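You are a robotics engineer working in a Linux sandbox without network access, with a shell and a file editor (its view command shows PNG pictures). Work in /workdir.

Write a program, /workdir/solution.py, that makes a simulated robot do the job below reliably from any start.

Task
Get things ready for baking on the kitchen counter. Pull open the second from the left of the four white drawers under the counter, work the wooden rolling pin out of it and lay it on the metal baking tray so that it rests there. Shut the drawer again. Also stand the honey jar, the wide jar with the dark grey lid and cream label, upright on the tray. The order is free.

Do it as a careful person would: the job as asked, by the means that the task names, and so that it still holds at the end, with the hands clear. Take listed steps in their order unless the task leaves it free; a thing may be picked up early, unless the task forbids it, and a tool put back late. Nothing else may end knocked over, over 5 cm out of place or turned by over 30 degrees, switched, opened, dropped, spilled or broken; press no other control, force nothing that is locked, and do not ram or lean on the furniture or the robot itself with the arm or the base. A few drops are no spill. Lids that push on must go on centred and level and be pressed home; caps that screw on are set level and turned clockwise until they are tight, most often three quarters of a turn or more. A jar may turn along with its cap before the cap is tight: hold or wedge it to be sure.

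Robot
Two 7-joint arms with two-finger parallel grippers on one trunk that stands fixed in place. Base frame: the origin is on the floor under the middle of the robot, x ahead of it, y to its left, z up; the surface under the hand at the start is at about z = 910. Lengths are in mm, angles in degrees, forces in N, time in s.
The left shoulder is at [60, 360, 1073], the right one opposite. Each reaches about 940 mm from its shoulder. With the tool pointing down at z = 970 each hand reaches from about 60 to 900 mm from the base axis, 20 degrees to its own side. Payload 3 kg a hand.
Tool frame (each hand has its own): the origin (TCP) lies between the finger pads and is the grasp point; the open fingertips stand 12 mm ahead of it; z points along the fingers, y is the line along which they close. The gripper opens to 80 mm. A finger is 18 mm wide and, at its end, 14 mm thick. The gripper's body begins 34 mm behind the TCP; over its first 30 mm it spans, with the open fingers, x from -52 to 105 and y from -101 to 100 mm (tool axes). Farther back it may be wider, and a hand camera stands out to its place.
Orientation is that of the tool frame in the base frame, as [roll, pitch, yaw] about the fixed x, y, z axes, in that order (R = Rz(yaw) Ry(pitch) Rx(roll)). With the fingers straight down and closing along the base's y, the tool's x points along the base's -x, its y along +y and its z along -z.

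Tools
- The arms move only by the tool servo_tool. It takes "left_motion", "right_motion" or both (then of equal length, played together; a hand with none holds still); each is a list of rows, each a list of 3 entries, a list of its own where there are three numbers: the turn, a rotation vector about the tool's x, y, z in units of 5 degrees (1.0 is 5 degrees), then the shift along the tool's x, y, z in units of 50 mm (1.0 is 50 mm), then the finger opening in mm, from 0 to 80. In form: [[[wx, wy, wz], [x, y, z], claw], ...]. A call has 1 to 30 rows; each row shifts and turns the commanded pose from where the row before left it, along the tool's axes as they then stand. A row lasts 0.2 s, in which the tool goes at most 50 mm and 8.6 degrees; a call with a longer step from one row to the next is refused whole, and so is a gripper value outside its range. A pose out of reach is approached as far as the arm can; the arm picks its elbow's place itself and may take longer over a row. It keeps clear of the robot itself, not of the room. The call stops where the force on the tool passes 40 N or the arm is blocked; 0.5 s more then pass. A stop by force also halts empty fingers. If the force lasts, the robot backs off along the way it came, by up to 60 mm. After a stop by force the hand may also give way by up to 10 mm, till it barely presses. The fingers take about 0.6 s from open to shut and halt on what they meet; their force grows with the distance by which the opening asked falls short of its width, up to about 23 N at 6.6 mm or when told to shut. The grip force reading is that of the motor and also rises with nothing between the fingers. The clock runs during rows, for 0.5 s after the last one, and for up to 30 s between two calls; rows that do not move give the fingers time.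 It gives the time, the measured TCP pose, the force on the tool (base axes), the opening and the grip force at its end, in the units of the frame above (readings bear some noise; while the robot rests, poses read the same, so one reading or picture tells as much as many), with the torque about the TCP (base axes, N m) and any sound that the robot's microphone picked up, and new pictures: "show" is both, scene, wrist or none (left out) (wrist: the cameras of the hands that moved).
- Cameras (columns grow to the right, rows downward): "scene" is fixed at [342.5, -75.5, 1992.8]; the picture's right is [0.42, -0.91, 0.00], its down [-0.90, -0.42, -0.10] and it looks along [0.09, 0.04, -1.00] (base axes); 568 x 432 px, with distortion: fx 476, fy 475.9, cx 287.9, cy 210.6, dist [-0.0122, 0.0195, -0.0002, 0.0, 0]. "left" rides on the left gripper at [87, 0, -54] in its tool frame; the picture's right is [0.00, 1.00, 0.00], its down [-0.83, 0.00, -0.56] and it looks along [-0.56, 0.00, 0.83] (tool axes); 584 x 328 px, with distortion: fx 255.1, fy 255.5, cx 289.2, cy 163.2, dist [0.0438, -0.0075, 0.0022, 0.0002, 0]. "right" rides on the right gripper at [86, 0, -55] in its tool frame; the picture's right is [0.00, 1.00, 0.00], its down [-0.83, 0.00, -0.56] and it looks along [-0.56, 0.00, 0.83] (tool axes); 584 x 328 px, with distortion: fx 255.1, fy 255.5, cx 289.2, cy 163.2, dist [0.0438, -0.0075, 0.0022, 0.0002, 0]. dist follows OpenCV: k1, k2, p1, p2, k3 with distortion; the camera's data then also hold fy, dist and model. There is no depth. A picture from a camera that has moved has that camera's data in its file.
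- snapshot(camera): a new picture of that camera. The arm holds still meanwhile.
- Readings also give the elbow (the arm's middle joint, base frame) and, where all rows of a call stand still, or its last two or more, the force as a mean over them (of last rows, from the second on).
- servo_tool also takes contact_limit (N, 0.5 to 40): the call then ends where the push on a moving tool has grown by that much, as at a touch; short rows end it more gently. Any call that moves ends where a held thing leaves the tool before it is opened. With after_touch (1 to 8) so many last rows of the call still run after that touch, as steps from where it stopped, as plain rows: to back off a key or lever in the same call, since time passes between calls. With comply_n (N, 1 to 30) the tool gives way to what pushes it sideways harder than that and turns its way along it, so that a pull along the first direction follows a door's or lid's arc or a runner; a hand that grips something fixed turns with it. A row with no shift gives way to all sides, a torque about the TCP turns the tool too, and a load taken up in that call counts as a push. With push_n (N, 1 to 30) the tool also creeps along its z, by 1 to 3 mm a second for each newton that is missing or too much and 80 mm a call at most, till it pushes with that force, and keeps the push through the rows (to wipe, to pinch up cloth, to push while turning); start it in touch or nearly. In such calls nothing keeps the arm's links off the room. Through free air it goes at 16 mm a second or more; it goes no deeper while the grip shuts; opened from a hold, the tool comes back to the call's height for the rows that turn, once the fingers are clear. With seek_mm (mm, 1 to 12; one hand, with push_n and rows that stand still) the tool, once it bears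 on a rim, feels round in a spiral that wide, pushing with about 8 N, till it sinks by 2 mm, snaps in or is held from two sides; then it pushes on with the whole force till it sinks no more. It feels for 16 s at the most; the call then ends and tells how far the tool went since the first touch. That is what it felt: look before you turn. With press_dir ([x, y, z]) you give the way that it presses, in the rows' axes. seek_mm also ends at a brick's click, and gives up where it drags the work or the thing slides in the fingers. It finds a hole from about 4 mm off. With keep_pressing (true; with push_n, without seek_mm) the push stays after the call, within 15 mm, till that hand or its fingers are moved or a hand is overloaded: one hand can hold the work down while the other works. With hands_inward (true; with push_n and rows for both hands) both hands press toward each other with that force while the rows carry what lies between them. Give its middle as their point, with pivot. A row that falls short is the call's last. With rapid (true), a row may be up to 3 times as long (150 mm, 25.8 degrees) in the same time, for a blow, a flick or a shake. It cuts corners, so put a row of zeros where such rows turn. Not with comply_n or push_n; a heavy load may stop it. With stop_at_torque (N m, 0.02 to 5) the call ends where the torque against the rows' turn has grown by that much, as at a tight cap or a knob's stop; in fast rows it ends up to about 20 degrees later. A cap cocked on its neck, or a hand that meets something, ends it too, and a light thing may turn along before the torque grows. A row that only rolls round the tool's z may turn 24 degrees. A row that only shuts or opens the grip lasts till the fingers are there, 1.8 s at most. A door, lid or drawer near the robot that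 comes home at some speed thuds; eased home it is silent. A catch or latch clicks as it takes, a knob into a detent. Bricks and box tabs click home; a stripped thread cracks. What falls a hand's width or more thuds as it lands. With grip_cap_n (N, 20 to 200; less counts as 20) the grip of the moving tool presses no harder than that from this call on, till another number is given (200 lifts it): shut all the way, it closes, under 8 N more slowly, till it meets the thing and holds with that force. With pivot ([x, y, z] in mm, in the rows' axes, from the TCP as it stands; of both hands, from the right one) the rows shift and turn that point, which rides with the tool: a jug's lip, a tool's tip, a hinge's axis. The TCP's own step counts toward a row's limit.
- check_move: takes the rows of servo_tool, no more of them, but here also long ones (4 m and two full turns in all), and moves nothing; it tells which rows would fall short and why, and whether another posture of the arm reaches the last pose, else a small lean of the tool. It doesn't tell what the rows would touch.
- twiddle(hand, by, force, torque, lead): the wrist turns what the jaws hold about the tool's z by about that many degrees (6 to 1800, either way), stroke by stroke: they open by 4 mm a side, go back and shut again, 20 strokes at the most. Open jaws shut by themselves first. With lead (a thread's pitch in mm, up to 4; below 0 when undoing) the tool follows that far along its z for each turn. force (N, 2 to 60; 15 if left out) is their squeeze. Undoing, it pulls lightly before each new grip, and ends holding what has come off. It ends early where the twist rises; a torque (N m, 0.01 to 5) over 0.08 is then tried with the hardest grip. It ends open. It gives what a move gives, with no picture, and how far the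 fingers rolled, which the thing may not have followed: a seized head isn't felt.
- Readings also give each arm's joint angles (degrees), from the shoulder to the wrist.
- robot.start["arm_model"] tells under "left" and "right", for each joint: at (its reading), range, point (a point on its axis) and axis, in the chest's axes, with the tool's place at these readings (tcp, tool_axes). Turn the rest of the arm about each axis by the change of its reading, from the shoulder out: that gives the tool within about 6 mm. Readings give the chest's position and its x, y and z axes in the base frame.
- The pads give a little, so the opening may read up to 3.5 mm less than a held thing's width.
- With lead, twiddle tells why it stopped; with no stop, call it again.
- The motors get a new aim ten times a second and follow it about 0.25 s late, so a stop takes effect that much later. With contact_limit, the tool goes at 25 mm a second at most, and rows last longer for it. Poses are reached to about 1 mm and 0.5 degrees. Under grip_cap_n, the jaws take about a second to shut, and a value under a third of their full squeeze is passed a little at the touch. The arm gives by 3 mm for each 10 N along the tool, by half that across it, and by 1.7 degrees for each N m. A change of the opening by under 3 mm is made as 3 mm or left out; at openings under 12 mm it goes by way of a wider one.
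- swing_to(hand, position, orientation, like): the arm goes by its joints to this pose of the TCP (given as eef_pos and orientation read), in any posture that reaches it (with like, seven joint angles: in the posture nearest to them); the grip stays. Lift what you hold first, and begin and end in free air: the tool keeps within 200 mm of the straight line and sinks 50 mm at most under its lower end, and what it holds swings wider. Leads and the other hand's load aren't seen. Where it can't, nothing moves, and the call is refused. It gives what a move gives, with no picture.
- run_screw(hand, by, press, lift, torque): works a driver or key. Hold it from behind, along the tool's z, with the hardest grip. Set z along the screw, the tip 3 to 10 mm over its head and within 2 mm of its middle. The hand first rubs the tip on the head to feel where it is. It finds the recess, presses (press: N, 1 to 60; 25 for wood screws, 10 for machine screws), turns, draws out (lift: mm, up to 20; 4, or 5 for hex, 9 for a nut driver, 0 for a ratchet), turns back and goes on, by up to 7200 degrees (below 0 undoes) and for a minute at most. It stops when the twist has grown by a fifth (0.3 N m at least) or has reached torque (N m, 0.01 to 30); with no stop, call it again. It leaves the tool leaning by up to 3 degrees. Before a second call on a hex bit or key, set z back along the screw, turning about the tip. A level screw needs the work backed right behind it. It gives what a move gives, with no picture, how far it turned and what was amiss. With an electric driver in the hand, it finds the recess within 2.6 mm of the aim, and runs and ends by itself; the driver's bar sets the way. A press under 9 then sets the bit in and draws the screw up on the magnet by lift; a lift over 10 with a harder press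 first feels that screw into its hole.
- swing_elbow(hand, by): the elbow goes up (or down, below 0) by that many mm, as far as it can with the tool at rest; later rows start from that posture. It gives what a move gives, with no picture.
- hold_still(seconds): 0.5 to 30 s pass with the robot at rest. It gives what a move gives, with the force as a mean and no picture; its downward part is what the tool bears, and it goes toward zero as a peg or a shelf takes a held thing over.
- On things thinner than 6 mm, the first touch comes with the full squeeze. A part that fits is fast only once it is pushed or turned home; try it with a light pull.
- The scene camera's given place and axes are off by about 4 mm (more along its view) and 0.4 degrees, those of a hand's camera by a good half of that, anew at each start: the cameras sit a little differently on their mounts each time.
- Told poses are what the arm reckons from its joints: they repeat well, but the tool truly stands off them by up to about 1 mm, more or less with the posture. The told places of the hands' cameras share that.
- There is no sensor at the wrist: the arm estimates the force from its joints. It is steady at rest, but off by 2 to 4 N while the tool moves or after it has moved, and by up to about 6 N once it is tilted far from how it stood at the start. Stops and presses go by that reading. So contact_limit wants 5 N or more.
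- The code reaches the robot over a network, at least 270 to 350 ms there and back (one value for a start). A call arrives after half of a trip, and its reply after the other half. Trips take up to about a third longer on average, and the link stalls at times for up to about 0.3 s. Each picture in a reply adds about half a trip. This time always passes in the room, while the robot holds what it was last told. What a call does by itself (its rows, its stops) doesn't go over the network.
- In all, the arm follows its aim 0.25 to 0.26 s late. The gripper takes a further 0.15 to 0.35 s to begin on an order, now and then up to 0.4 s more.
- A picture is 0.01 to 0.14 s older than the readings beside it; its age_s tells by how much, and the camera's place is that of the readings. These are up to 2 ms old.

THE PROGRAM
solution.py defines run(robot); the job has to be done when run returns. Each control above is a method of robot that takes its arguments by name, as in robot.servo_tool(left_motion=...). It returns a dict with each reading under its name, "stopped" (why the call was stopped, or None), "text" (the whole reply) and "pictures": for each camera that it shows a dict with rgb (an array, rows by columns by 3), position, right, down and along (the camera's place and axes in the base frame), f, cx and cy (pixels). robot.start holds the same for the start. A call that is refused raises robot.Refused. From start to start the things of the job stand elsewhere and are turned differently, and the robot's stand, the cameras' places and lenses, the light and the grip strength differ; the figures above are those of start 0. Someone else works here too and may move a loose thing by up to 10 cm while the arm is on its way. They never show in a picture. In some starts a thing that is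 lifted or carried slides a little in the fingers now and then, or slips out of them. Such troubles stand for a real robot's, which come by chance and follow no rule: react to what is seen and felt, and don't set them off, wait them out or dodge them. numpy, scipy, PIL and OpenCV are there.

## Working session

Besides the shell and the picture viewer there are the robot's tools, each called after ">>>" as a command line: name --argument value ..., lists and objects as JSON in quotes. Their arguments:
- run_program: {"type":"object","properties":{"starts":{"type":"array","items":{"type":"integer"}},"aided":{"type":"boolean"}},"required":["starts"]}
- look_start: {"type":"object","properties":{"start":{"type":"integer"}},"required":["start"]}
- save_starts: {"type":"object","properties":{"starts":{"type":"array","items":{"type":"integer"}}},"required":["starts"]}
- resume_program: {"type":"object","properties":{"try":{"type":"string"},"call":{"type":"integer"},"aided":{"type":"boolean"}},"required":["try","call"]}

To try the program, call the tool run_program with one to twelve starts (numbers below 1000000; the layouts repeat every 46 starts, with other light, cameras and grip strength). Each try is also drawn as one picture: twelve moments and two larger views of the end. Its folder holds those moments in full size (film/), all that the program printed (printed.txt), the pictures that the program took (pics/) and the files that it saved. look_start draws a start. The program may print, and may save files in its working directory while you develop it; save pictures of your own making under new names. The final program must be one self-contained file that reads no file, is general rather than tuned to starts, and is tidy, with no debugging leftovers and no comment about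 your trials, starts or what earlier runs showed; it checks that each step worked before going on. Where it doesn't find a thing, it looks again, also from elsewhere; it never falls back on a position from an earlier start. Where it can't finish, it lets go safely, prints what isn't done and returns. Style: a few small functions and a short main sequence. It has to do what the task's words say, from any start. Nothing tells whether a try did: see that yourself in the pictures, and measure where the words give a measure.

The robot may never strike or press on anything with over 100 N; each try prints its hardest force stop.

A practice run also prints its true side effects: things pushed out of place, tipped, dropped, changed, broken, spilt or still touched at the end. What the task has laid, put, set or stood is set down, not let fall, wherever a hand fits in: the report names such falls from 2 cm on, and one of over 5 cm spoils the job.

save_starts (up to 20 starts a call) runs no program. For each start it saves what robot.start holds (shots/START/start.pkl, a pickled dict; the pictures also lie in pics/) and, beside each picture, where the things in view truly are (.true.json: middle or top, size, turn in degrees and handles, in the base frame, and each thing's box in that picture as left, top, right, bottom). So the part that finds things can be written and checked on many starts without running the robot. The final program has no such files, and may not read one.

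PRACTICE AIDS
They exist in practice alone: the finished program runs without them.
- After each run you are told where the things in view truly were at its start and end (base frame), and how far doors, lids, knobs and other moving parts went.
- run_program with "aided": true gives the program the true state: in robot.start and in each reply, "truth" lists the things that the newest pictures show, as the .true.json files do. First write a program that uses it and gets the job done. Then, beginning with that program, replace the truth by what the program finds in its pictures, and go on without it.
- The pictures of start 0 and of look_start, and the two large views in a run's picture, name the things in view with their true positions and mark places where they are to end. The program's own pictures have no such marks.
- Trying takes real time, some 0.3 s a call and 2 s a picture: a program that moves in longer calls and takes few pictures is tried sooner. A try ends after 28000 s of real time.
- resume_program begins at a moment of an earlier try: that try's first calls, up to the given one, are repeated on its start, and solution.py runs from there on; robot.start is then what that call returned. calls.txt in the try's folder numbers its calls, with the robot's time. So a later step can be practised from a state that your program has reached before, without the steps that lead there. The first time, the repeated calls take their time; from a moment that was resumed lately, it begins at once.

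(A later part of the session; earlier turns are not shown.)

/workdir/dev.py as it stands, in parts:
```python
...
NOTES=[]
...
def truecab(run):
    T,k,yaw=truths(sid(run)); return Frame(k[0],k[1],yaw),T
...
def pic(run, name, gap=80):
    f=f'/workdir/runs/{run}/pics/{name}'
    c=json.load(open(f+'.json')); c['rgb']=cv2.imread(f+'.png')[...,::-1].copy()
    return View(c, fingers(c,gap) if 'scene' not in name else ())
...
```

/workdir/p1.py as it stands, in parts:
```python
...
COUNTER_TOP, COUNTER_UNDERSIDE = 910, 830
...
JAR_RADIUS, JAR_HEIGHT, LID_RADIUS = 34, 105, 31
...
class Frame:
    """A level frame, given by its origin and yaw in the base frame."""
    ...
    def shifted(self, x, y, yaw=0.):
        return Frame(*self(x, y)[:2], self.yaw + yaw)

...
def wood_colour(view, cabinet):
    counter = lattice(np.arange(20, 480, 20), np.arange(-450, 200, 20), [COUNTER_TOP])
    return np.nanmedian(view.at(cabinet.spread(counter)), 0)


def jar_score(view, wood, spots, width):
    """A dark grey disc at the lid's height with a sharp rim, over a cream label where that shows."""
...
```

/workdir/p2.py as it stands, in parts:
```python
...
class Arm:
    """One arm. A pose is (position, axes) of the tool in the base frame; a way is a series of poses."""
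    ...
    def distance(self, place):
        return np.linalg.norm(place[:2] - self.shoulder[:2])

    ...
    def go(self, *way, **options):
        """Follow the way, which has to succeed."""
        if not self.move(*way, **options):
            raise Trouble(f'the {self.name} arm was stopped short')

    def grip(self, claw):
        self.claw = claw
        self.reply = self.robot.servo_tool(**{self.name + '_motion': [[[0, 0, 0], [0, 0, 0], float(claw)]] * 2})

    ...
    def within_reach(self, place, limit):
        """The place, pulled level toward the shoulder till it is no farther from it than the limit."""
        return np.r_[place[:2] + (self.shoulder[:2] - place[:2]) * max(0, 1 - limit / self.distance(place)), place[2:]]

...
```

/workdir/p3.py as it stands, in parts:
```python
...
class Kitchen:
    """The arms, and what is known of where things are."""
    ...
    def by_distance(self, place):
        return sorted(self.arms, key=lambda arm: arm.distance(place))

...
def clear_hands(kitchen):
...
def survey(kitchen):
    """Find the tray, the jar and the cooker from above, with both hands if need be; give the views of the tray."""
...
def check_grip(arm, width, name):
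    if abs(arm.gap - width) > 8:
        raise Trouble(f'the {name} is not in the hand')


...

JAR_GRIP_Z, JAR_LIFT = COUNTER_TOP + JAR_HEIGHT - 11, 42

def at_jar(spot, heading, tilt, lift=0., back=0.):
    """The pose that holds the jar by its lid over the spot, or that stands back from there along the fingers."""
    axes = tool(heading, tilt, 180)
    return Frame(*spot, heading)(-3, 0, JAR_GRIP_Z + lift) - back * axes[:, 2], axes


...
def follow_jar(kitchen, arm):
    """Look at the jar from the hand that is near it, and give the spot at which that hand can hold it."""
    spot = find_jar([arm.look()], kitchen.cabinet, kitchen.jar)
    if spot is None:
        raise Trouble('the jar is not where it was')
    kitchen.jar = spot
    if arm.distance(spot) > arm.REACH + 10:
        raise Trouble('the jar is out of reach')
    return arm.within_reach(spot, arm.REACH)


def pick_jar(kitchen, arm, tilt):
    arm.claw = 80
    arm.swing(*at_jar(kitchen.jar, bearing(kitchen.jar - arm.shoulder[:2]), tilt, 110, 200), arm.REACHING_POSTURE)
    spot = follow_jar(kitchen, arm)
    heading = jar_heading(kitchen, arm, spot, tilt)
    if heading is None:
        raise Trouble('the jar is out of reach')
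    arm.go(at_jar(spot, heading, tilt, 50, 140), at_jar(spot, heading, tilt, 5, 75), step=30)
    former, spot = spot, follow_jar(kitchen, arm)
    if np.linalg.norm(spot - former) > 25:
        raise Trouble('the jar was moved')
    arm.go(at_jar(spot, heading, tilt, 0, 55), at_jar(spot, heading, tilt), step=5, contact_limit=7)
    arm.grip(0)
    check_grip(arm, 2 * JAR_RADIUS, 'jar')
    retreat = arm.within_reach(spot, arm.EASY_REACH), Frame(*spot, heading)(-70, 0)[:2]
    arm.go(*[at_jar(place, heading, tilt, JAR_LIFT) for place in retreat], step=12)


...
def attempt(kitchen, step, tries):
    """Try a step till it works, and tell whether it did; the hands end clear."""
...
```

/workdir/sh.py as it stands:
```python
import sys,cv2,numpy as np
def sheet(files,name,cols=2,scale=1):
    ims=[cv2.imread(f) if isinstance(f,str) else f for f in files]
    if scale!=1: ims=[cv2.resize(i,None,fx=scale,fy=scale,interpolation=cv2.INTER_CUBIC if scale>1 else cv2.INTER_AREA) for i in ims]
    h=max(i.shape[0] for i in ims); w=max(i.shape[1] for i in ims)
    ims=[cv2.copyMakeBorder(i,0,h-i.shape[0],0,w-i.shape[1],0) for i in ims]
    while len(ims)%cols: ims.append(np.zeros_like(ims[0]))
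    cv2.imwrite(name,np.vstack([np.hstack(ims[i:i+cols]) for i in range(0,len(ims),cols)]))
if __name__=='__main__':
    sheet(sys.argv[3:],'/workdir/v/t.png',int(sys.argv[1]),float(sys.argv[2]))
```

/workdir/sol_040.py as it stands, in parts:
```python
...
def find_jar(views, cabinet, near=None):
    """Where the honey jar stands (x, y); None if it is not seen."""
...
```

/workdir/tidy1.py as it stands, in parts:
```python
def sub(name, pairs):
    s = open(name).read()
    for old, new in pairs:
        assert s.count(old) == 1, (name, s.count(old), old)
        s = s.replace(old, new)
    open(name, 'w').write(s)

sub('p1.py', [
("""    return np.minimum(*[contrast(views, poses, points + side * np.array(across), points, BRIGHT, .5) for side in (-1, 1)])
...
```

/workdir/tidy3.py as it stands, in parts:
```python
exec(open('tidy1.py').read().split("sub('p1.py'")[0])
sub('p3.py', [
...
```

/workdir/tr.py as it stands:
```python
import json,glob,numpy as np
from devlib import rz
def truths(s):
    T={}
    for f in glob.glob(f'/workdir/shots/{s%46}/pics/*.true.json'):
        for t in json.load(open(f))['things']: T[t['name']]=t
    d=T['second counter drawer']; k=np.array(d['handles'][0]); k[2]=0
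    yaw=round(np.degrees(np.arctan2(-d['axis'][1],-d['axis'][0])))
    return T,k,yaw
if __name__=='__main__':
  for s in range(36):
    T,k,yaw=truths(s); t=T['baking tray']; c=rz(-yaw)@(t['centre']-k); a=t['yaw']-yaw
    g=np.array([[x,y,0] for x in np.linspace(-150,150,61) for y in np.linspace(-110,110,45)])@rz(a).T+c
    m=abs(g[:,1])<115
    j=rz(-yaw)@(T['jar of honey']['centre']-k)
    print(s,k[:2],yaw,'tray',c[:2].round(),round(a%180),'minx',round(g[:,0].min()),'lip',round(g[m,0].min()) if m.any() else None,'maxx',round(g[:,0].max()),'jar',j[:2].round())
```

View /workdir/v/t.png

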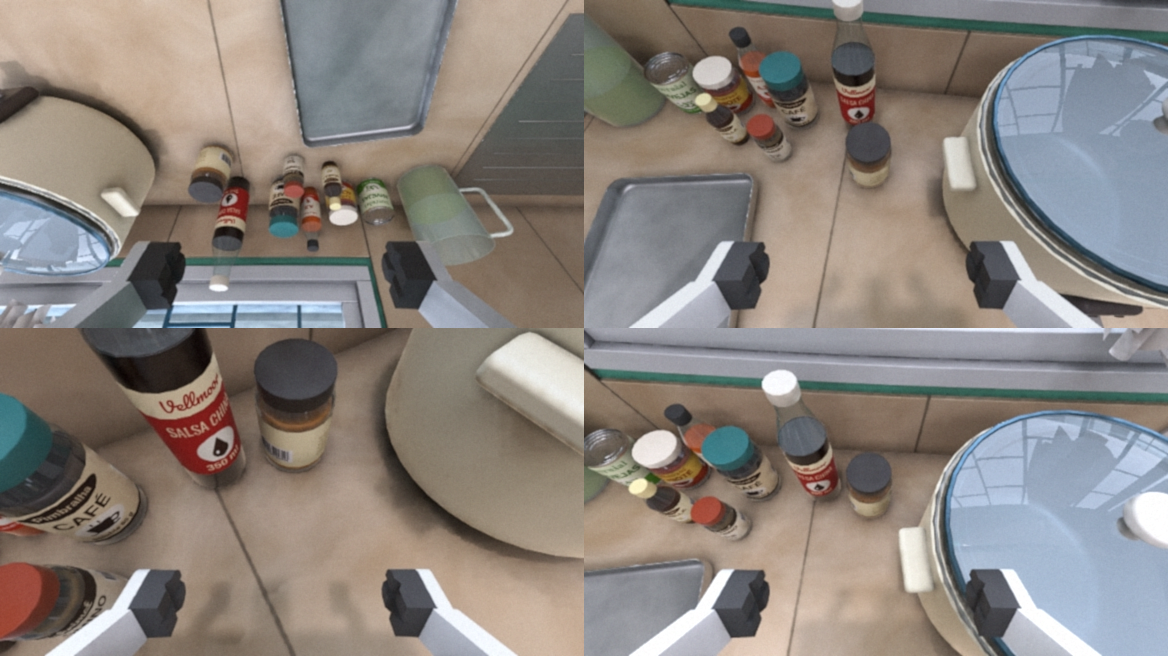

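```bash
cd /workdir && for i in 1 2 3; do cp p$i.py p${i}_041.py; done && python - <<'E'
exec(open('tidy1.py').read().split("sub('p1.py'")[0])
sub('p3.py',[('JAR_GRIP_Z, JAR_LIFT = COUNTER_TOP + JAR_HEIGHT - 11, 42','JAR_GRIP_Z, JAR_LIFT, FINGERTIP_REACH = COUNTER_TOP + JAR_HEIGHT - 11, 42, 32'),
('if arm.distance(spot) > arm.REACH + 10:','if arm.distance(spot) > arm.REACH + FINGERTIP_REACH:'),
('''def pick_jar(kitchen, arm, tilt):
''','''def close_on_jar(arm, spot, heading, tilt):
    arm.go(at_jar(spot, heading, tilt, 0, 55), at_jar(spot, heading, tilt), step=5, contact_limit=7)
    arm.grip(0)
    check_grip(arm, 2 * JAR_RADIUS, 'jar')


def slide_jar_nearer(kitchen, arm, spot, heading, tilt):
    """Slide a jar that only the fingertips get round toward the shoulder, let go, and see where to hold it now."""
    spot = arm.within_reach(spot, arm.REACH - 50)
    arm.go(at_jar(spot, heading, tilt), step=3)
    arm.grip(80)
    arm.go(at_jar(spot, heading, tilt, 5, 50), step=12)
    return follow_jar(kitchen, arm)


def pick_jar(kitchen, arm, tilt):
'''),
('''    arm.go(at_jar(spot, heading, tilt, 0, 55), at_jar(spot, heading, tilt), step=5, contact_limit=7)
    arm.grip(0)
    check_grip(arm, 2 * JAR_RADIUS, 'jar')
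    retreat''','''    close_on_jar(arm, spot, heading, tilt)
    if np.linalg.norm(kitchen.jar - spot) > 10:
        spot = slide_jar_nearer(kitchen, arm, spot, heading, tilt)
        close_on_jar(arm, spot, heading, tilt)
    retreat''')])
E
cat > e18.py <<'E'

def _run(robot):
    # practice only: pretend the reach is shorter, to try the fingertip pinch at chosen offsets
    global FINGERTIP_REACH
    FINGERTIP_REACH = 60
    kitchen = Kitchen(robot)
    attempt(kitchen, locate_cabinet, 2)
    survey(kitchen); clear_hands(kitchen)
    arm = kitchen.by_distance(kitchen.jar)[0]
    d = arm.distance(kitchen.jar)
    offset = OFFSETS[int(np.argmin([abs(kitchen.jar - k).sum() for k in KEYS]))]
    Arm.REACH = d - offset; Arm.EASY_REACH = Arm.REACH - 25
    print('pretend offset', offset, 'distance', round(d))
    attempt(kitchen, stand_jar, 1)
KEYS = np.array([[947, -124], [961, -218], [958, -254], [954, -187], [919, -210]])
OFFSETS = [20, 26, 31, 36, 41]
E
cat p1.py p2.py p3.py shim.py e18.py > solution.py; python -c "import ast;ast.parse(open('solution.py').read())"
```

```text
(no output)
```

>>> run_program --starts '[106,968,2013,2015,5]' --aided true

```text
start 106: the program ran to its end; ended at 74 s after 34 calls; force stops 0; side effects: none; picture: runs/042_start106/film.png
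truly, at the start (base frame, mm): second counter drawer middle [771.0, 162.0, 731.0], slid to 0.0 (shut 0.0, open 370.0); baking tray middle [703.0, 16.0, 922.0], turned -127.0 degrees; jar of honey middle [947.0, -124.0, 962.0], turned 147.0 degrees
truly, at the end (base frame, mm): second counter drawer middle [771.0, 162.0, 731.0], slid to 0.0 (shut 0.0, open 370.0); baking tray middle [703.0, 16.0, 922.0], turned -127.0 degrees; jar of honey middle [950.0, -122.0, 962.0], turned 143.0 degrees
truly, parts that move: second counter drawer slides from 0 (shut) to 370 (open) mm: 0 at the start, 0 to 0 on the way, 0 at the end; rice cooker lever slides from 0 (shut) to 16 (open) mm: -0 at the start, -0 to -0 on the way, -0 at the end; third counter drawer slides from 0 (shut) to 370 (open) mm: 0 at the start, 0 to 0 on the way, 0 at the end; fourth counter drawer slides from 0 (shut) to 370 (open) mm: 0 at the start, 0 to 0 on the way, 0 at the end
pretend offset 20 distance 913
stand_jar: the right arm was stopped short

start 968: the program ran to its end; ended at 64 s after 31 calls; force stops 0; side effects: none; picture: runs/042_start968/film.png
truly, at the start (base frame, mm): second counter drawer middle [771.0, 112.0, 731.0], slid to 0.0 (shut 0.0, open 370.0); baking tray middle [701.0, -179.0, 922.0], turned -1.0 degrees; jar of honey middle [961.0, -218.0, 962.0], turned -19.0 degrees
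truly, at the end (base frame, mm): second counter drawer middle [771.0, 112.0, 731.0], slid to 0.0 (shut 0.0, open 370.0); baking tray middle [701.0, -179.0, 922.0], turned -1.0 degrees; jar of honey middle [1009.0, -294.0, 962.0], turned -18.0 degrees
truly, parts that move: second counter drawer slides from 0 (shut) to 370 (open) mm: 0 at the start, 0 to 0 on the way, 0 at the end; rice cooker lever slides from 0 (shut) to 16 (open) mm: -0 at the start, -0 to -0 on the way, -0 at the end; third counter drawer slides from 0 (shut) to 370 (open) mm: 0 at the start, 0 to 0 on the way, 0 at the end; fourth counter drawer slides from 0 (shut) to 370 (open) mm: 0 at the start, 0 to 0 on the way, 0 at the end
pretend offset 26 distance 911
stand_jar: the jar is not in the hand

start 2013: the program ran to its end; ended at 66 s after 31 calls; force stops 0; side effects: none; picture: runs/042_start2013/film.png
truly, at the start (base frame, mm): second counter drawer middle [771.0, 112.0, 731.0], slid to 0.0 (shut 0.0, open 370.0); baking tray middle [746.0, 3.0, 922.0], turned -127.0 degrees; jar of honey middle [958.0, -254.0, 962.0], turned -78.0 degrees; rice cooker lever middle [783.0, -512.0, 974.0], slid to -0.0 (shut 0.0, open 16.0)
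truly, at the end (base frame, mm): second counter drawer middle [771.0, 112.0, 731.0], slid to 0.0 (shut 0.0, open 370.0); baking tray middle [746.0, 3.0, 922.0], turned -127.0 degrees; jar of honey middle [962.0, -285.0, 962.0], turned -60.0 degrees
truly, parts that move: second counter drawer slides from 0 (shut) to 370 (open) mm: 0 at the start, 0 to 0 on the way, 0 at the end; rice cooker lever slides from 0 (shut) to 16 (open) mm: -0 at the start, -0 to -0 on the way, -0 at the end; third counter drawer slides from 0 (shut) to 370 (open) mm: 0 at the start, 0 to 0 on the way, 0 at the end; fourth counter drawer slides from 0 (shut) to 370 (open) mm: 0 at the start, 0 to 0 on the way, 0 at the end
pretend offset 31 distance 901
stand_jar: the jar is not in the hand

start 2015: the program ran to its end; ended at 65 s after 32 calls; force stops 0; side effects: none; picture: runs/042_start2015/film.png
truly, at the start (base frame, mm): second counter drawer middle [821.0, 162.0, 731.0], slid to 0.0 (shut 0.0, open 370.0); baking tray middle [782.0, 6.0, 922.0], turned -87.0 degrees; jar of honey middle [954.0, -187.0, 962.0], turned -17.0 degrees
truly, at the end (base frame, mm): second counter drawer middle [821.0, 162.0, 731.0], slid to 0.0 (shut 0.0, open 370.0); baking tray middle [782.0, 6.0, 922.0], turned -87.0 degrees; jar of honey middle [961.0, -195.0, 962.0], turned -12.0 degrees
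truly, parts that move: second counter drawer slides from 0 (shut) to 370 (open) mm: 0 at the start, 0 to 0 on the way, 0 at the end; rice cooker lever slides from 0 (shut) to 16 (open) mm: -0 at the start, -0 to -0 on the way, -0 at the end; third counter drawer slides from 0 (shut) to 370 (open) mm: 0 at the start, 0 to 0 on the way, 0 at the end; fourth counter drawer slides from 0 (shut) to 370 (open) mm: 0 at the start, 0 to 0 on the way, 0 at the end
pretend offset 36 distance 906
stand_jar: the jar is not in the hand

start 5: the program ran to its end; ended at 63 s after 31 calls; force stops 0; side effects: none; picture: runs/042_start5/film.png
truly, at the start (base frame, mm): second counter drawer middle [771.0, 112.0, 731.0], slid to 0.2 (shut 0.0, open 370.0); baking tray middle [738.0, 16.0, 922.0], turned 154.0 degrees; jar of honey middle [919.0, -210.0, 962.0], turned 128.0 degrees
truly, at the end (base frame, mm): second counter drawer middle [771.0, 112.0, 731.0], slid to 0.2 (shut 0.0, open 370.0); baking tray middle [738.0, 16.0, 922.0], turned 154.0 degrees; jar of honey middle [975.0, -189.0, 962.0], turned 127.0 degrees
truly, parts that move: second counter drawer slides from 0 (shut) to 370 (open) mm: 0.2 at the start, 0.2 to 0.2 on the way, 0.2 at the end; rice cooker lever slides from 0 (shut) to 16 (open) mm: -0 at the start, -0 to -0 on the way, -0 at the end; third counter drawer slides from 0 (shut) to 370 (open) mm: 0 at the start, 0 to 0 on the way, 0 at the end; fourth counter drawer slides from 0 (shut) to 370 (open) mm: 0 at the start, 0 to 0 on the way, 0 at the end
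pretend offset 41 distance 870
stand_jar: the jar is not in the hand
```

```bash
cd /workdir && cp sol_040.py solution.py; for s in 106 968 2013 2015 5; do echo == $s; python lg.py 042_start$s | grep -E "pretend|close_on|slide_jar|follow_jar|stand_jar|let_go" | cut -c1-170; done
```

```text
== 106
pretend offset 20 distance 913
23 snap R follow_jar
26 snap R follow_jar
27 R close_on_jar 55 [920 -131 1004] [180 -58 15] F [3 0 0] gap 80
28 R [g close_on_jar] 57 [920 -131 1004] [180 -58 15] F [3 0 0] gap 62
29 R slide_jar_nearer 60 [889 -139 1003] [180 -58 15] F [3 -1 0] gap 25 stopped in row 11 (R hand): the held thing L the tool
stand_jar: the R arm was stopped short
30 R [g let_go] 61 [889 -139 1003] [180 -58 15] F [3 -1 1] gap 0
== 968
pretend offset 26 distance 911
22 snap R follow_jar
25 snap R follow_jar
26 R close_on_jar 52 [932 -222 1004] [180 -58 -15] F [-2 2 -2] gap 80
27 R [g close_on_jar] 54 [932 -221 1004] [180 -58 -15] F [-1 2 -2] gap 0
stand_jar: the jar is not in the hand
== 2013
pretend offset 31 distance 901
22 snap R follow_jar
25 snap R follow_jar
26 R close_on_jar 53 [922 -256 1004] [-180 -58 -33] F [2 1 -1] gap 80
27 R [g close_on_jar] 55 [922 -257 1004] [-180 -58 -34] F [1 1 0] gap 0
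stand_jar: the jar is not in the hand
== 2015
pretend offset 36 distance 906
23 snap R follow_jar
26 snap R follow_jar
27 R close_on_jar 52 [911 -194 1004] [-180 -58 -9] F [-1 1 1] gap 80
28 R [g close_on_jar] 54 [912 -194 1004] [180 -58 -9] F [0 0 2] gap 0
stand_jar: the jar is not in the hand
== 5
pretend offset 41 distance 870
22 snap R follow_jar
25 snap R follow_jar
26 R close_on_jar 50 [874 -217 1004] [-180 -56 10] F [-2 0 0] gap 80
27 R [g close_on_jar] 52 [874 -217 1004] [-180 -56 10] F [-2 0 0] gap 0
stand_jar: the jar is not in the hand
```

```bash
cd /workdir && cp p3_041.py p3.py && cat p1.py p2.py p3.py | grep -v "^ *note(" | cmp - sol_040.py && echo reverted; sed -n 12,34p runs/041_start2014/calls.txt | tr '\n' ';'; echo; echo; sed -n 50,85p runs/041_start2015/calls.txt | tr '\n' ';'
```

```text
reverted
12 21.7 s snapshot;13 23.3 s servo_tool;14 23.6 s snapshot;15 25.8 s servo_tool;16 26.2 s snapshot;17 31.0 s servo_tool;18 36.1 s swing_to;19 36.5 s snapshot;20 37.0 s check_move;21 39.7 s servo_tool;22 40.0 s snapshot;23 43.5 s servo_tool;24 45.4 s servo_tool;25 46.8 s servo_tool;26 50.5 s swing_to;27 53.6 s swing_to;28 55.3 s servo_tool;29 55.6 s snapshot;30 57.2 s servo_tool;31 57.6 s snapshot;32 59.8 s servo_tool;33 60.1 s snapshot;34 65.9 s servo_tool;

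50 115.2 s servo_tool;51 117.0 s servo_tool;52 120.0 s swing_to;53 120.3 s check_move;54 123.6 s servo_tool;55 123.9 s check_move;56 128.9 s servo_tool;57 129.2 s snapshot;58 131.4 s servo_tool;59 131.7 s snapshot;60 134.7 s servo_tool;61 137.3 s servo_tool;62 138.9 s servo_tool;63 141.3 s servo_tool;64 143.3 s servo_tool;65 144.9 s servo_tool;66 148.2 s servo_tool;67 151.4 s swing_to;68 154.0 s swing_to;69 158.0 s servo_tool;70 158.3 s snapshot;71 159.9 s servo_tool;72 160.2 s snapshot;73 162.0 s servo_tool;74 162.3 s snapshot;75 167.2 s swing_to;76 171.8 s servo_tool;77 172.1 s snapshot;78 174.0 s servo_tool;79 174.3 s snapshot;80 176.2 s servo_tool;81 176.4 s snapshot;82 180.6 s swing_to;83 194.1 s check_move;84 198.0 s servo_tool;85 198.3 s check_move;
```

```bash
cd /workdir && cat > solution.py <<'E'
def run(robot):
    r = robot.start
    print(r['stopped'])
    for h in ('right', 'left'):
        print(h, r[h + '_eef_pos'], r[h + '_orientation'], r[h + '_contact_force'], r[h + '_finger_gap'])
    print(r['text'][:500])
    robot.snapshot(camera='right')
E
```

```text
(no output)
```

>>> resume_program --try "041_start2014" --call 23 --aided true

```text
start 2014: the program ran to its end; ended at 44 s after 1 calls; force stops 0; side effects: honey is still touched; picture: runs/043_start2014/film.png
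truly, at the start (base frame, mm): second counter drawer middle [625.0, -395.0, 731.0], slid to 0.0 (shut 0.0, open 370.0); baking tray middle [490.0, -442.0, 922.0], turned 160.0 degrees; jar of honey middle [497.0, -761.0, 962.0], turned 160.0 degrees
truly, at the end (base frame, mm): second counter drawer middle [625.0, -395.0, 731.0], slid to 0.0 (shut 0.0, open 370.0); baking tray middle [490.0, -442.0, 922.0], turned 160.0 degrees; jar of honey middle [449.0, -717.0, 962.0], turned 160.0 degrees; bottle of soy sauce middle [601.0, -827.0, 1027.0], turned -120.0 degrees; cumin jar middle [637.0, -679.0, 955.0], turned -120.0 degrees; jar of instant coffee middle [679.0, -749.0, 972.0], turned -120.0 degrees; bottle of vanilla essence middle [707.0, -636.0, 965.0], turned -120.0 degrees; bottle of chilli sauce middle [743.0, -728.0, 985.0], turned -120.0 degrees; rice cooker pot middle [318.0, -940.0, 1033.0], turned -135.0 degrees; rice cooker middle [314.0, -937.0, 1005.0], turned -127.0 degrees; rice cooker lid middle [318.0, -940.0, 1135.0], turned -135.0 degrees; jar of annatto paste middle [781.0, -668.0, 952.0], turned -120.0 degrees; third counter drawer middle [402.0, -618.0, 731.0], slid to 0.0 (shut 0.0, open 370.0); tin of peas middle [831.0, -611.0, 952.0], turned -120.0 degrees; fourth counter drawer middle [180.0, -840.0, 731.0], slid to 0.0 (shut 0.0, open 370.0)
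truly, parts that move: second counter drawer slides from 0 (shut) to 370 (open) mm: 0 at the start, 0 to 0 on the way, 0 at the end; rice cooker lever slides from 0 (shut) to 16 (open) mm: -0 at the start, -0 to -0 on the way, -0 at the end; left sliding window slides from 0 (shut) to 800 (open) mm: 0 at the start, 0 to 0 on the way, 0 at the end; third counter drawer slides from 0 (shut) to 370 (open) mm: 0 at the start, 0 to 0 on the way, 0 at the end; fourth counter drawer slides from 0 (shut) to 370 (open) mm: 0 at the start, 0 to 0 on the way, 0 at the end
stopped in row 12 (right hand): the force on the tool changed by as much as was asked; the commanded pose now lies on the row's line, as far along as the tool got
right [493.0, -740.6, 1030.2] [-179.8, -37.9, -78.7] [1.2, -2.6, -0.3] 80.0
left [535.7, 27.2, 1324.9] [180.0, 18.2, 84.6] [-0.1, -1.4, -0.2] 80.0
clock: 43.5
left_eef_pos: [535.7, 27.2, 1324.9]
left_orientation: [180.0, 18.2, 84.6]
left_contact_force: [-0.1, -1.4, -0.2]
left_wrist_torque: [0.31, -0.05, 0.02]
left_finger_gap: 80.0
left_gripper_force: 0.0
left_joint angles: [18.4, 1.7, 11.1, 82.1, 16.3, 88.7, -65.3]
left_elbow: [141.1, 316.0, 1386.1]
right_eef_pos: [493.0, -740.6, 1030.2]
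right_orientation: [-179.8, -37.9, -78.7]
right_contact_force: [1.2, -2.6, -0.3]
right_wrist_torque: [0.34, 0.02, 0.12]
right_finger_gap: 80.0
right_gripp
```

>>> resume_program --try "041_start2015" --call 64 --aided true

```text
start 2015: the program ran to its end; ended at 144 s after 1 calls; force stops 0; side effects: none; picture: runs/044_start2015/film.png
truly, at the start (base frame, mm): second counter drawer middle [821.0, 162.0, 731.0], slid to 0.0 (shut 0.0, open 370.0); baking tray middle [782.0, 6.0, 922.0], turned -87.0 degrees; jar of honey middle [954.0, -187.0, 962.0], turned -17.0 degrees
truly, at the end (base frame, mm): second counter drawer middle [467.0, 162.0, 731.0], slid to 354.0 (shut 0.0, open 370.0); rolling pin middle [503.0, 159.0, 724.0], turned 90.0 degrees; baking tray middle [782.0, 6.0, 922.0], turned -87.0 degrees; jar of honey middle [843.0, -84.0, 966.0], turned 23.0 degrees; second counter door middle [649.0, 163.0, 355.0], turned to 0.0 degrees (shut 0.0, open 100.0)
truly, parts that move: second counter drawer slides from 0 (shut) to 370 (open) mm: 0 at the start, 0 to 354 on the way, 354 at the end; rice cooker lever slides from 0 (shut) to 16 (open) mm: -0 at the start, -0 to -0 on the way, -0 at the end; third counter drawer slides from 0 (shut) to 370 (open) mm: 0 at the start, 0 to 0 on the way, 0 at the end; fourth counter drawer slides from 0 (shut) to 370 (open) mm: 0 at the start, 0 to 0 on the way, 0 at the end; first counter drawer slides from 0 (shut) to 370 (open) mm: 0 at the start, 0 to 0 on the way, 0 at the end; second counter door turns from 0 (shut) to 100 (open) degrees: 0 at the start, 0 to 0 on the way, 0 at the end
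stopped in row 7 (right hand): the held thing left the tool; the commanded pose is now the measured one
right [497.8, 159.7, 759.6] [-179.8, 6.6, -179.9] [-0.4, 0.2, 3.0] 0.0
left [639.0, 388.1, 1320.1] [179.9, 15.2, 110.0] [-1.5, 0.8, 0.8] 80.0
clock: 143.3
left_eef_pos: [639.0, 388.1, 1320.1]
left_orientation: [179.9, 15.2, 110.0]
left_contact_force: [-1.5, 0.8, 0.8]
left_wrist_torque: [0.07, -0.04, -0.05]
left_finger_gap: 80.0
left_gripper_force: 0.0
left_joint angles: [0.4, 4.9, -9.2, 77.4, 15.7, 94.5, -77.0]
left_elbow: [168.1, 373.1, 1380.9]
right_eef_pos: [497.8, 159.7, 759.6]
right_orientation: [-179.8, 6.6, -179.9]
right_contact_force: [-0.4, 0.2, 3.0]
right_wrist_torque: [0.21, -0.08, 0.01]
right_finger_gap: 0.0
right_gripper_
```

```bash
cd /workdir && cp sol_040.py solution.py; ls runs | tail -3; ls runs/041_start2014/pics/*.png | xargs -n1 basename | head -20 | tr '\n' ' '
```

```text
042_start968
043_start2014
044_start2015
000_left.png 000_right.png 000_scene.png 004_right.png 005_left.png 009_right.png 010_left.png 015_right.png 017_right.png 020_right.png 025_right.png 028_right.png 037_right.png 040_right.png 042_right.png 047_right.png 050_right.png 058_left.png 063_right.png 073_left.png xargs: basename: terminated by signal 13
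```

```bash
cd /workdir && cmp solution.py sol_040.py && echo final-in-place; python - <<'E'
from dev import *
from sh import sheet
run='041_start2014'
C,T=truecab(run)
for n in ('025_right','028_right'):
    v=pic(run,n); NOTES.clear()
    print(n,v.eye,find_jar([v],C,np.array([497.,-761.])),NOTES)
sheet([f'/workdir/runs/{run}/pics/{n}.png' for n in ('025_right','028_right')],'/workdir/v/t.png',2,1.0)
E
```

```text
final-in-placeTraceback (most recent call last):
  File "<stdin>", line 4, in <module>
  File "/workdir/dev.py", line 18, in truecab
    T,k,yaw=truths(sid(run)); return Frame(k[0],k[1],yaw),T
            ~~~~~~^^^^^^^^^^
  File "/workdir/tr.py", line 7, in truths
    d=T['second counter drawer']; k=np.array(d['handles'][0]); k[2]=0
      ~^^^^^^^^^^^^^^^^^^^^^^^^^
KeyError: 'second counter drawer'
```

View /workdir/v/t.png

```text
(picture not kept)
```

```bash
cd /workdir && python - <<'E'
from dev import *
from sh import sheet
run='041_start2014'
C=Frame(625,-395,-45).shifted(-203,0)
for n in ('025_right','028_right'):
    v=pic(run,n); NOTES.clear()
    print(n,v.eye,find_jar([v],C,np.array([497.,-761.])),NOTES)
    wood=wood_colour(v,C)
    print('  old/new',jar_score(v,wood,np.array([[497.,-761],[449,-717]]),5).round(2).tolist())
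sheet([f'/workdir/runs/{run}/pics/{n}.png' for n in ('025_right','028_right')],'/workdir/v/t.png',2,1.0)
E
```

```text
025_right [ 431.8 -699.7 1367. ] [ 497.6 -763.2] [('jar', 0.99)]
  old/new [0.99, 0.0]
028_right [ 495.3 -748.9 1164.8] [ 496.8 -763.2] [('jar', 0.99)]
  old/new [0.99, nan]
```

View /workdir/v/t.png

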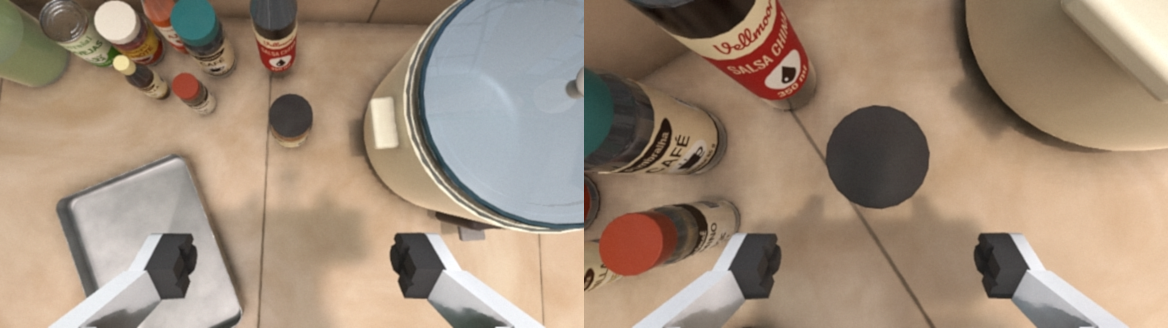

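>>> run_program --starts '[3003,3004,3005,3006,3007,3008,3009,3010,3011,3012,3013,3014]'

```text
start 3003: the program ran to its end; ended at 255 s after 112 calls; force stops 0; side effects: none; picture: runs/045_start3003/film.png
truly, at the start (base frame, mm): second counter drawer middle [771.0, 112.0, 731.0], slid to 0.0 (shut 0.0, open 370.0); baking tray middle [720.0, -38.0, 922.0], turned 125.0 degrees; jar of honey middle [968.0, -231.0, 962.0], turned -83.0 degrees; rice cooker lever middle [783.0, -512.0, 974.0], slid to -0.0 (shut 0.0, open 16.0)
truly, at the end (base frame, mm): second counter drawer middle [771.0, 112.0, 731.0], slid to 0.0 (shut 0.0, open 370.0); rolling pin middle [680.0, -59.0, 946.0], turned -144.0 degrees; baking tray middle [720.0, -38.0, 922.0], turned 125.0 degrees; jar of honey middle [813.0, -82.0, 966.0], turned -36.0 degrees
truly, parts that move: second counter drawer slides from 0 (shut) to 370 (open) mm: 0 at the start, 0 to 357.7 on the way, 0 at the end; rice cooker lever slides from 0 (shut) to 16 (open) mm: -0 at the start, -0 to -0 on the way, -0 at the end; third counter drawer slides from 0 (shut) to 370 (open) mm: 0 at the start, 0 to 0 on the way, 0 at the end; fourth counter drawer slides from 0 (shut) to 370 (open) mm: 0 at the start, 0 to 0 on the way, 0 at the end; first counter drawer slides from 0 (shut) to 370 (open) mm: 0 at the start, 0 to 0 on the way, 0 at the end; second counter door turns from 0 (shut) to 100 (open) degrees: 0 at the start, 0 to 0 on the way, 0 at the end
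Done.

start 3004: the program ran to its end; ended at 279 s after 121 calls; force stops 0; side effects: none; picture: runs/045_start3004/film.png
truly, at the start (base frame, mm): second counter drawer middle [771.0, 163.0, 731.0], slid to 0.0 (shut 0.0, open 370.0); baking tray middle [703.0, 16.0, 922.0], turned -127.0 degrees; jar of honey middle [947.0, -124.0, 962.0], turned 147.0 degrees
truly, at the end (base frame, mm): second counter drawer middle [771.0, 163.0, 731.0], slid to 0.0 (shut 0.0, open 370.0); rolling pin middle [661.0, 32.0, 946.0], turned 143.0 degrees; baking tray middle [703.0, 16.0, 922.0], turned -127.0 degrees; jar of honey middle [801.0, 57.0, 966.0], turned 161.0 degrees
truly, parts that move: second counter drawer slides from 0 (shut) to 370 (open) mm: 0 at the start, 0 to 353.7 on the way, 0 at the end; rice cooker lever slides from 0 (shut) to 16 (open) mm: -0 at the start, -0 to -0 on the way, -0 at the end; first counter drawer slides from 0 (shut) to 370 (open) mm: 0 at the start, 0 to 0 on the way, 0 at the end; third counter drawer slides from 0 (shut) to 370 (open) mm: 0 at the start, 0 to 0 on the way, 0 at the end; second counter door turns from 0 (shut) to 100 (open) degrees: 0 at the start, 0 to 0 on the way, 0 at the end
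Done.

start 3005: the program ran to its end; ended at 280 s after 120 calls; force stops 0; side effects: none; picture: runs/045_start3005/film.png
truly, at the start (base frame, mm): second counter drawer middle [771.0, 12.0, 731.0], slid to 0.0 (shut 0.0, open 370.0); baking tray middle [727.0, -157.0, 922.0], turned -141.0 degrees; jar of honey middle [980.0, -260.0, 962.0], turned -75.0 degrees
truly, at the end (base frame, mm): second counter drawer middle [771.0, 12.0, 731.0], slid to 0.1 (shut 0.0, open 370.0); rolling pin middle [694.0, -130.0, 946.0], turned 129.0 degrees; baking tray middle [727.0, -157.0, 922.0], turned -141.0 degrees; jar of honey middle [833.0, -144.0, 966.0], turned -66.0 degrees
truly, parts that move: second counter drawer slides from 0 (shut) to 370 (open) mm: 0 at the start, 0 to 365.6 on the way, 0.1 at the end; rice cooker lever slides from 0 (shut) to 16 (open) mm: -0 at the start, -0 to -0 on the way, -0 at the end; third counter drawer slides from 0 (shut) to 370 (open) mm: 0 at the start, 0 to 0 on the way, 0 at the end; first counter drawer slides from 0 (shut) to 370 (open) mm: 0 at the start, 0 to 0 on the way, 0 at the end; second counter door turns from 0 (shut) to 100 (open) degrees: 0 at the start, 0 to 0 on the way, 0 at the end
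Done.

start 3006: the program ran to its end; ended at 338 s after 146 calls; force stops 0; side effects: none; picture: runs/045_start3006/film.png
truly, at the start (base frame, mm): second counter drawer middle [721.0, 162.0, 731.0], slid to 0.0 (shut 0.0, open 370.0); baking tray middle [682.0, -10.0, 922.0], turned -14.0 degrees; jar of honey middle [908.0, -173.0, 962.0], turned -3.0 degrees; rice cooker lever middle [733.0, -462.0, 974.0], slid to -0.0 (shut 0.0, open 16.0); rice cooker lid middle [890.0, -440.0, 1135.0], turned -90.0 degrees
truly, at the end (base frame, mm): second counter drawer middle [721.0, 162.0, 731.0], slid to -0.0 (shut 0.0, open 370.0); rolling pin middle [684.0, 35.0, 946.0], turned -103.0 degrees; baking tray middle [682.0, -10.0, 922.0], turned -14.0 degrees; jar of honey middle [761.0, -84.0, 966.0], turned 37.0 degrees
truly, parts that move: second counter drawer slides from 0 (shut) to 370 (open) mm: 0 at the start, 0 to 357.6 on the way, -0 at the end; rice cooker lever slides from 0 (shut) to 16 (open) mm: -0 at the start, -0 to -0 on the way, -0 at the end; third counter drawer slides from 0 (shut) to 370 (open) mm: 0 at the start, 0 to 0 on the way, 0 at the end; fourth counter drawer slides from 0 (shut) to 370 (open) mm: 0 at the start, 0 to 0 on the way, 0 at the end; first counter drawer slides from 0 (shut) to 370 (open) mm: 0 at the start, 0 to 0 on the way, 0 at the end; second counter door turns from 0 (shut) to 100 (open) degrees: 0 at the start, 0 to 0 on the way, 0 at the end
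lay_pin: the pin did not come out of the drawer
Done.

start 3007: the program ran to its end; ended at 328 s after 150 calls; force stops 0; side effects: none; picture: runs/045_start3007/film.png
truly, at the start (base frame, mm): second counter drawer middle [660.0, -430.0, 731.0], slid to 0.0 (shut 0.0, open 370.0); baking tray middle [509.0, -505.0, 922.0], turned 57.0 degrees; jar of honey middle [586.0, -763.0, 962.0], turned 42.0 degrees
truly, at the end (base frame, mm): second counter drawer middle [660.0, -430.0, 731.0], slid to -0.0 (shut 0.0, open 370.0); rolling pin middle [475.0, -467.0, 946.0], turned 147.0 degrees; baking tray middle [509.0, -505.0, 922.0], turned 57.0 degrees; jar of honey middle [502.0, -610.0, 966.0], turned 53.0 degrees
truly, parts that move: second counter drawer slides from 0 (shut) to 370 (open) mm: 0 at the start, 0 to 354.5 on the way, -0 at the end; rice cooker lever slides from 0 (shut) to 16 (open) mm: -0 at the start, -0 to -0 on the way, -0 at the end; third counter drawer slides from 0 (shut) to 370 (open) mm: 0 at the start, 0 to 0 on the way, 0 at the end; first counter drawer slides from 0 (shut) to 370 (open) mm: 0 at the start, 0 to 0 on the way, 0 at the end; second counter door turns from 0 (shut) to 100 (open) degrees: 0 at the start, 0 to 0 on the way, 0 at the end
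stand_jar: the jar was moved
Done.

start 3008: the program ran to its end; ended at 276 s after 127 calls; force stops 0; side effects: none; picture: runs/045_start3008/film.png
truly, at the start (base frame, mm): second counter drawer middle [721.0, 212.0, 731.0], slid to 0.0 (shut 0.0, open 370.0); baking tray middle [738.0, 6.0, 922.0], turned -91.0 degrees; jar of honey middle [907.0, -83.0, 962.0], turned 71.0 degrees
truly, at the end (base frame, mm): second counter drawer middle [721.0, 212.0, 731.0], slid to 0.1 (shut 0.0, open 370.0); rolling pin middle [693.0, 14.0, 946.0], turned 180.0 degrees; baking tray middle [738.0, 6.0, 922.0], turned -91.0 degrees; jar of honey middle [787.0, -91.0, 966.0], turned 74.0 degrees
truly, parts that move: second counter drawer slides from 0 (shut) to 370 (open) mm: 0 at the start, 0 to 358.9 on the way, 0.1 at the end; rice cooker lever slides from 0 (shut) to 16 (open) mm: -0 at the start, -0 to -0 on the way, -0 at the end; third counter drawer slides from 0 (shut) to 370 (open) mm: 0 at the start, 0 to 0 on the way, 0 at the end; first counter drawer slides from 0 (shut) to 370 (open) mm: 0 at the start, 0 to 0 on the way, 0 at the end; second counter door turns from 0 (shut) to 100 (open) degrees: 0 at the start, 0 to 0 on the way, 0 at the end
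Done.

start 3009: the program ran to its end; ended at 299 s after 133 calls; force stops 0; side effects: none; picture: runs/045_start3009/film.png
truly, at the start (base frame, mm): second counter drawer middle [721.0, 162.0, 731.0], slid to 0.0 (shut 0.0, open 370.0); baking tray middle [638.0, -66.0, 922.0], turned -81.0 degrees; jar of honey middle [879.0, -182.0, 962.0], turned 17.0 degrees; rice cooker lever middle [733.0, -462.0, 974.0], slid to -0.0 (shut 0.0, open 16.0); rice cooker lid middle [890.0, -440.0, 1135.0], turned -90.0 degrees; rice cooker pot middle [890.0, -440.0, 1033.0], turned -90.0 degrees; rice cooker middle [884.0, -441.0, 1005.0], turned -82.0 degrees; cumin jar middle [930.0, -30.0, 955.0], turned -75.0 degrees
truly, at the end (base frame, mm): second counter drawer middle [721.0, 162.0, 731.0], slid to 0.1 (shut 0.0, open 370.0); rolling pin middle [593.0, -67.0, 946.0], turned 9.0 degrees; baking tray middle [638.0, -66.0, 922.0], turned -81.0 degrees; jar of honey middle [710.0, -148.0, 966.0], turned 12.0 degrees
truly, parts that move: second counter drawer slides from 0 (shut) to 370 (open) mm: 0 at the start, 0 to 355 on the way, 0.1 at the end; rice cooker lever slides from 0 (shut) to 16 (open) mm: -0 at the start, -0 to -0 on the way, -0 at the end; first counter drawer slides from 0 (shut) to 370 (open) mm: 0 at the start, 0 to 0 on the way, 0 at the end; third counter drawer slides from 0 (shut) to 370 (open) mm: 0 at the start, 0 to 0 on the way, 0 at the end; second counter door turns from 0 (shut) to 100 (open) degrees: 0 at the start, 0 to 0 on the way, 0 at the end
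stand_jar: the jar is not where it was
Done.

start 3010: the program ran to its end; ended at 346 s after 146 calls; force stops 0; side effects: none; picture: runs/045_start3010/film.png
truly, at the start (base frame, mm): second counter drawer middle [721.0, 162.0, 731.0], slid to 0.0 (shut 0.0, open 370.0); baking tray middle [732.0, 22.0, 922.0], turned -89.0 degrees; jar of honey middle [895.0, -202.0, 962.0], turned 22.0 degrees; rice cooker lever middle [733.0, -462.0, 974.0], slid to -0.0 (shut 0.0, open 16.0)
truly, at the end (base frame, mm): second counter drawer middle [721.0, 162.0, 731.0], slid to 0.3 (shut 0.0, open 370.0); rolling pin middle [687.0, 27.0, 946.0], turned 0.0 degrees; baking tray middle [732.0, 22.0, 922.0], turned -89.0 degrees; jar of honey middle [782.0, -70.0, 966.0], turned 67.0 degrees
truly, parts that move: second counter drawer slides from 0 (shut) to 370 (open) mm: 0 at the start, 0 to 358.5 on the way, 0.3 at the end; rice cooker lever slides from 0 (shut) to 16 (open) mm: -0 at the start, -0 to -0 on the way, -0 at the end; third counter drawer slides from 0 (shut) to 370 (open) mm: 0 at the start, 0 to 0 on the way, 0 at the end; fourth counter drawer slides from 0 (shut) to 370 (open) mm: 0 at the start, 0 to 0 on the way, 0 at the end; first counter drawer slides from 0 (shut) to 370 (open) mm: 0 at the start, 0 to 0 on the way, 0 at the end; second counter door turns from 0 (shut) to 100 (open) degrees: 0 at the start, 0 to 0 on the way, 0 at the end
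stand_jar: the right arm was stopped short
stand_jar: the right arm was stopped short
Done.

start 3011: the program ran to its end; ended at 241 s after 102 calls; force stops 0; side effects: none; picture: runs/045_start3011/film.png
truly, at the start (base frame, mm): second counter drawer middle [771.0, 112.0, 731.0], slid to 0.0 (shut 0.0, open 370.0); baking tray middle [740.0, -91.0, 922.0], turned 5.0 degrees; jar of honey middle [968.0, -196.0, 962.0], turned -170.0 degrees
truly, at the end (base frame, mm): second counter drawer middle [771.0, 112.0, 731.0], slid to -0.0 (shut 0.0, open 370.0); rolling pin middle [731.0, -47.0, 946.0], turned 95.0 degrees; baking tray middle [740.0, -91.0, 922.0], turned 5.0 degrees; jar of honey middle [829.0, -136.0, 966.0], turned -164.0 degrees
truly, parts that move: second counter drawer slides from 0 (shut) to 370 (open) mm: 0 at the start, 0 to 358 on the way, -0 at the end; rice cooker lever slides from 0 (shut) to 16 (open) mm: -0 at the start, -0 to -0 on the way, -0 at the end; third counter drawer slides from 0 (shut) to 370 (open) mm: 0 at the start, 0 to 0 on the way, 0 at the end; first counter drawer slides from 0 (shut) to 370 (open) mm: 0 at the start, 0 to 0 on the way, 0 at the end; second counter door turns from 0 (shut) to 100 (open) degrees: 0 at the start, 0 to 0 on the way, 0 at the end
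Done.

start 3012: the program ran to its end; ended at 254 s after 112 calls; force stops 0; side effects: none; picture: runs/045_start3012/film.png
truly, at the start (base frame, mm): second counter drawer middle [721.0, 112.0, 731.0], slid to 0.0 (shut 0.0, open 370.0); baking tray middle [660.0, -117.0, 922.0], turned 130.0 degrees; jar of honey middle [930.0, -160.0, 962.0], turned -75.0 degrees; rice cooker lid middle [890.0, -490.0, 1135.0], turned -90.0 degrees; rice cooker lever middle [733.0, -512.0, 974.0], slid to -0.0 (shut 0.0, open 16.0); rice cooker pot middle [890.0, -490.0, 1033.0], turned -90.0 degrees; cumin jar middle [930.0, -80.0, 955.0], turned -75.0 degrees; bottle of soy sauce middle [1010.0, -210.0, 1027.0], turned -75.0 degrees; rice cooker middle [884.0, -491.0, 1005.0], turned -82.0 degrees
truly, at the end (base frame, mm): second counter drawer middle [721.0, 112.0, 731.0], slid to -0.0 (shut 0.0, open 370.0); rolling pin middle [625.0, -141.0, 946.0], turned 40.0 degrees; baking tray middle [660.0, -117.0, 922.0], turned 130.0 degrees; jar of honey middle [761.0, -152.0, 966.0], turned -71.0 degrees
truly, parts that move: second counter drawer slides from 0 (shut) to 370 (open) mm: 0 at the start, 0 to 356.5 on the way, -0 at the end; rice cooker lever slides from 0 (shut) to 16 (open) mm: -0 at the start, -0 to -0 on the way, -0 at the end; third counter drawer slides from 0 (shut) to 370 (open) mm: 0 at the start, 0 to 0 on the way, 0 at the end; first counter drawer slides from 0 (shut) to 370 (open) mm: 0 at the start, 0 to 0 on the way, 0 at the end; second counter door turns from 0 (shut) to 100 (open) degrees: 0 at the start, 0 to 0 on the way, 0 at the end; fourth counter drawer slides from 0 (shut) to 370 (open) mm: 0 at the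 start, 0 to 0 on the way, 0 at the end
Done.

start 3013: the program ran to its end; ended at 308 s after 136 calls; force stops 0; side effects: none; picture: runs/045_start3013/film.png
truly, at the start (base frame, mm): second counter drawer middle [771.0, 112.0, 731.0], slid to 0.0 (shut 0.0, open 370.0); baking tray middle [700.0, -64.0, 922.0], turned 121.0 degrees; jar of honey middle [963.0, -169.0, 962.0], turned -11.0 degrees; rice cooker lever middle [783.0, -512.0, 974.0], slid to -0.0 (shut 0.0, open 16.0)
truly, at the end (base frame, mm): second counter drawer middle [771.0, 112.0, 731.0], slid to 0.1 (shut 0.0, open 370.0); rolling pin middle [660.0, -85.0, 946.0], turned -150.0 degrees; baking tray middle [700.0, -64.0, 922.0], turned 121.0 degrees; jar of honey middle [794.0, -118.0, 966.0], turned 14.0 degrees
truly, parts that move: second counter drawer slides from 0 (shut) to 370 (open) mm: 0 at the start, 0 to 356.2 on the way, 0.1 at the end; rice cooker lever slides from 0 (shut) to 16 (open) mm: -0 at the start, -0 to -0 on the way, -0 at the end; third counter drawer slides from 0 (shut) to 370 (open) mm: 0 at the start, 0 to 0 on the way, 0 at the end; fourth counter drawer slides from 0 (shut) to 370 (open) mm: 0 at the start, 0 to 0 on the way, 0 at the end; first counter drawer slides from 0 (shut) to 370 (open) mm: 0 at the start, 0 to 0 on the way, 0 at the end; second counter door turns from 0 (shut) to 100 (open) degrees: 0 at the start, 0 to 0 on the way, 0 at the end
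stand_jar: the jar is not where it was
Done.

start 3014: the program ran to its end; ended at 266 s after 115 calls; force stops 0; side effects: none; picture: runs/045_start3014/film.png
truly, at the start (base frame, mm): second counter drawer middle [721.0, 162.0, 731.0], slid to 0.0 (shut 0.0, open 370.0); baking tray middle [660.0, 73.0, 922.0], turned -101.0 degrees; jar of honey middle [907.0, -133.0, 962.0], turned -61.0 degrees; rice cooker lever middle [733.0, -462.0, 974.0], slid to -0.0 (shut 0.0, open 16.0)
truly, at the end (base frame, mm): second counter drawer middle [721.0, 162.0, 731.0], slid to 0.1 (shut 0.0, open 370.0); rolling pin middle [623.0, 93.0, 946.0], turned 169.0 degrees; baking tray middle [660.0, 73.0, 922.0], turned -101.0 degrees; jar of honey middle [698.0, -28.0, 966.0], turned -49.0 degrees
truly, parts that move: second counter drawer slides from 0 (shut) to 370 (open) mm: 0 at the start, 0 to 355.9 on the way, 0.1 at the end; rice cooker lever slides from 0 (shut) to 16 (open) mm: -0 at the start, -0 to -0 on the way, -0 at the end; third counter drawer slides from 0 (shut) to 370 (open) mm: 0 at the start, 0 to 0 on the way, 0 at the end; first counter drawer slides from 0 (shut) to 370 (open) mm: 0 at the start, 0 to 0 on the way, 0 at the end; second counter door turns from 0 (shut) to 100 (open) degrees: 0 at the start, 0 to 0 on the way, 0 at the end
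Done.
```

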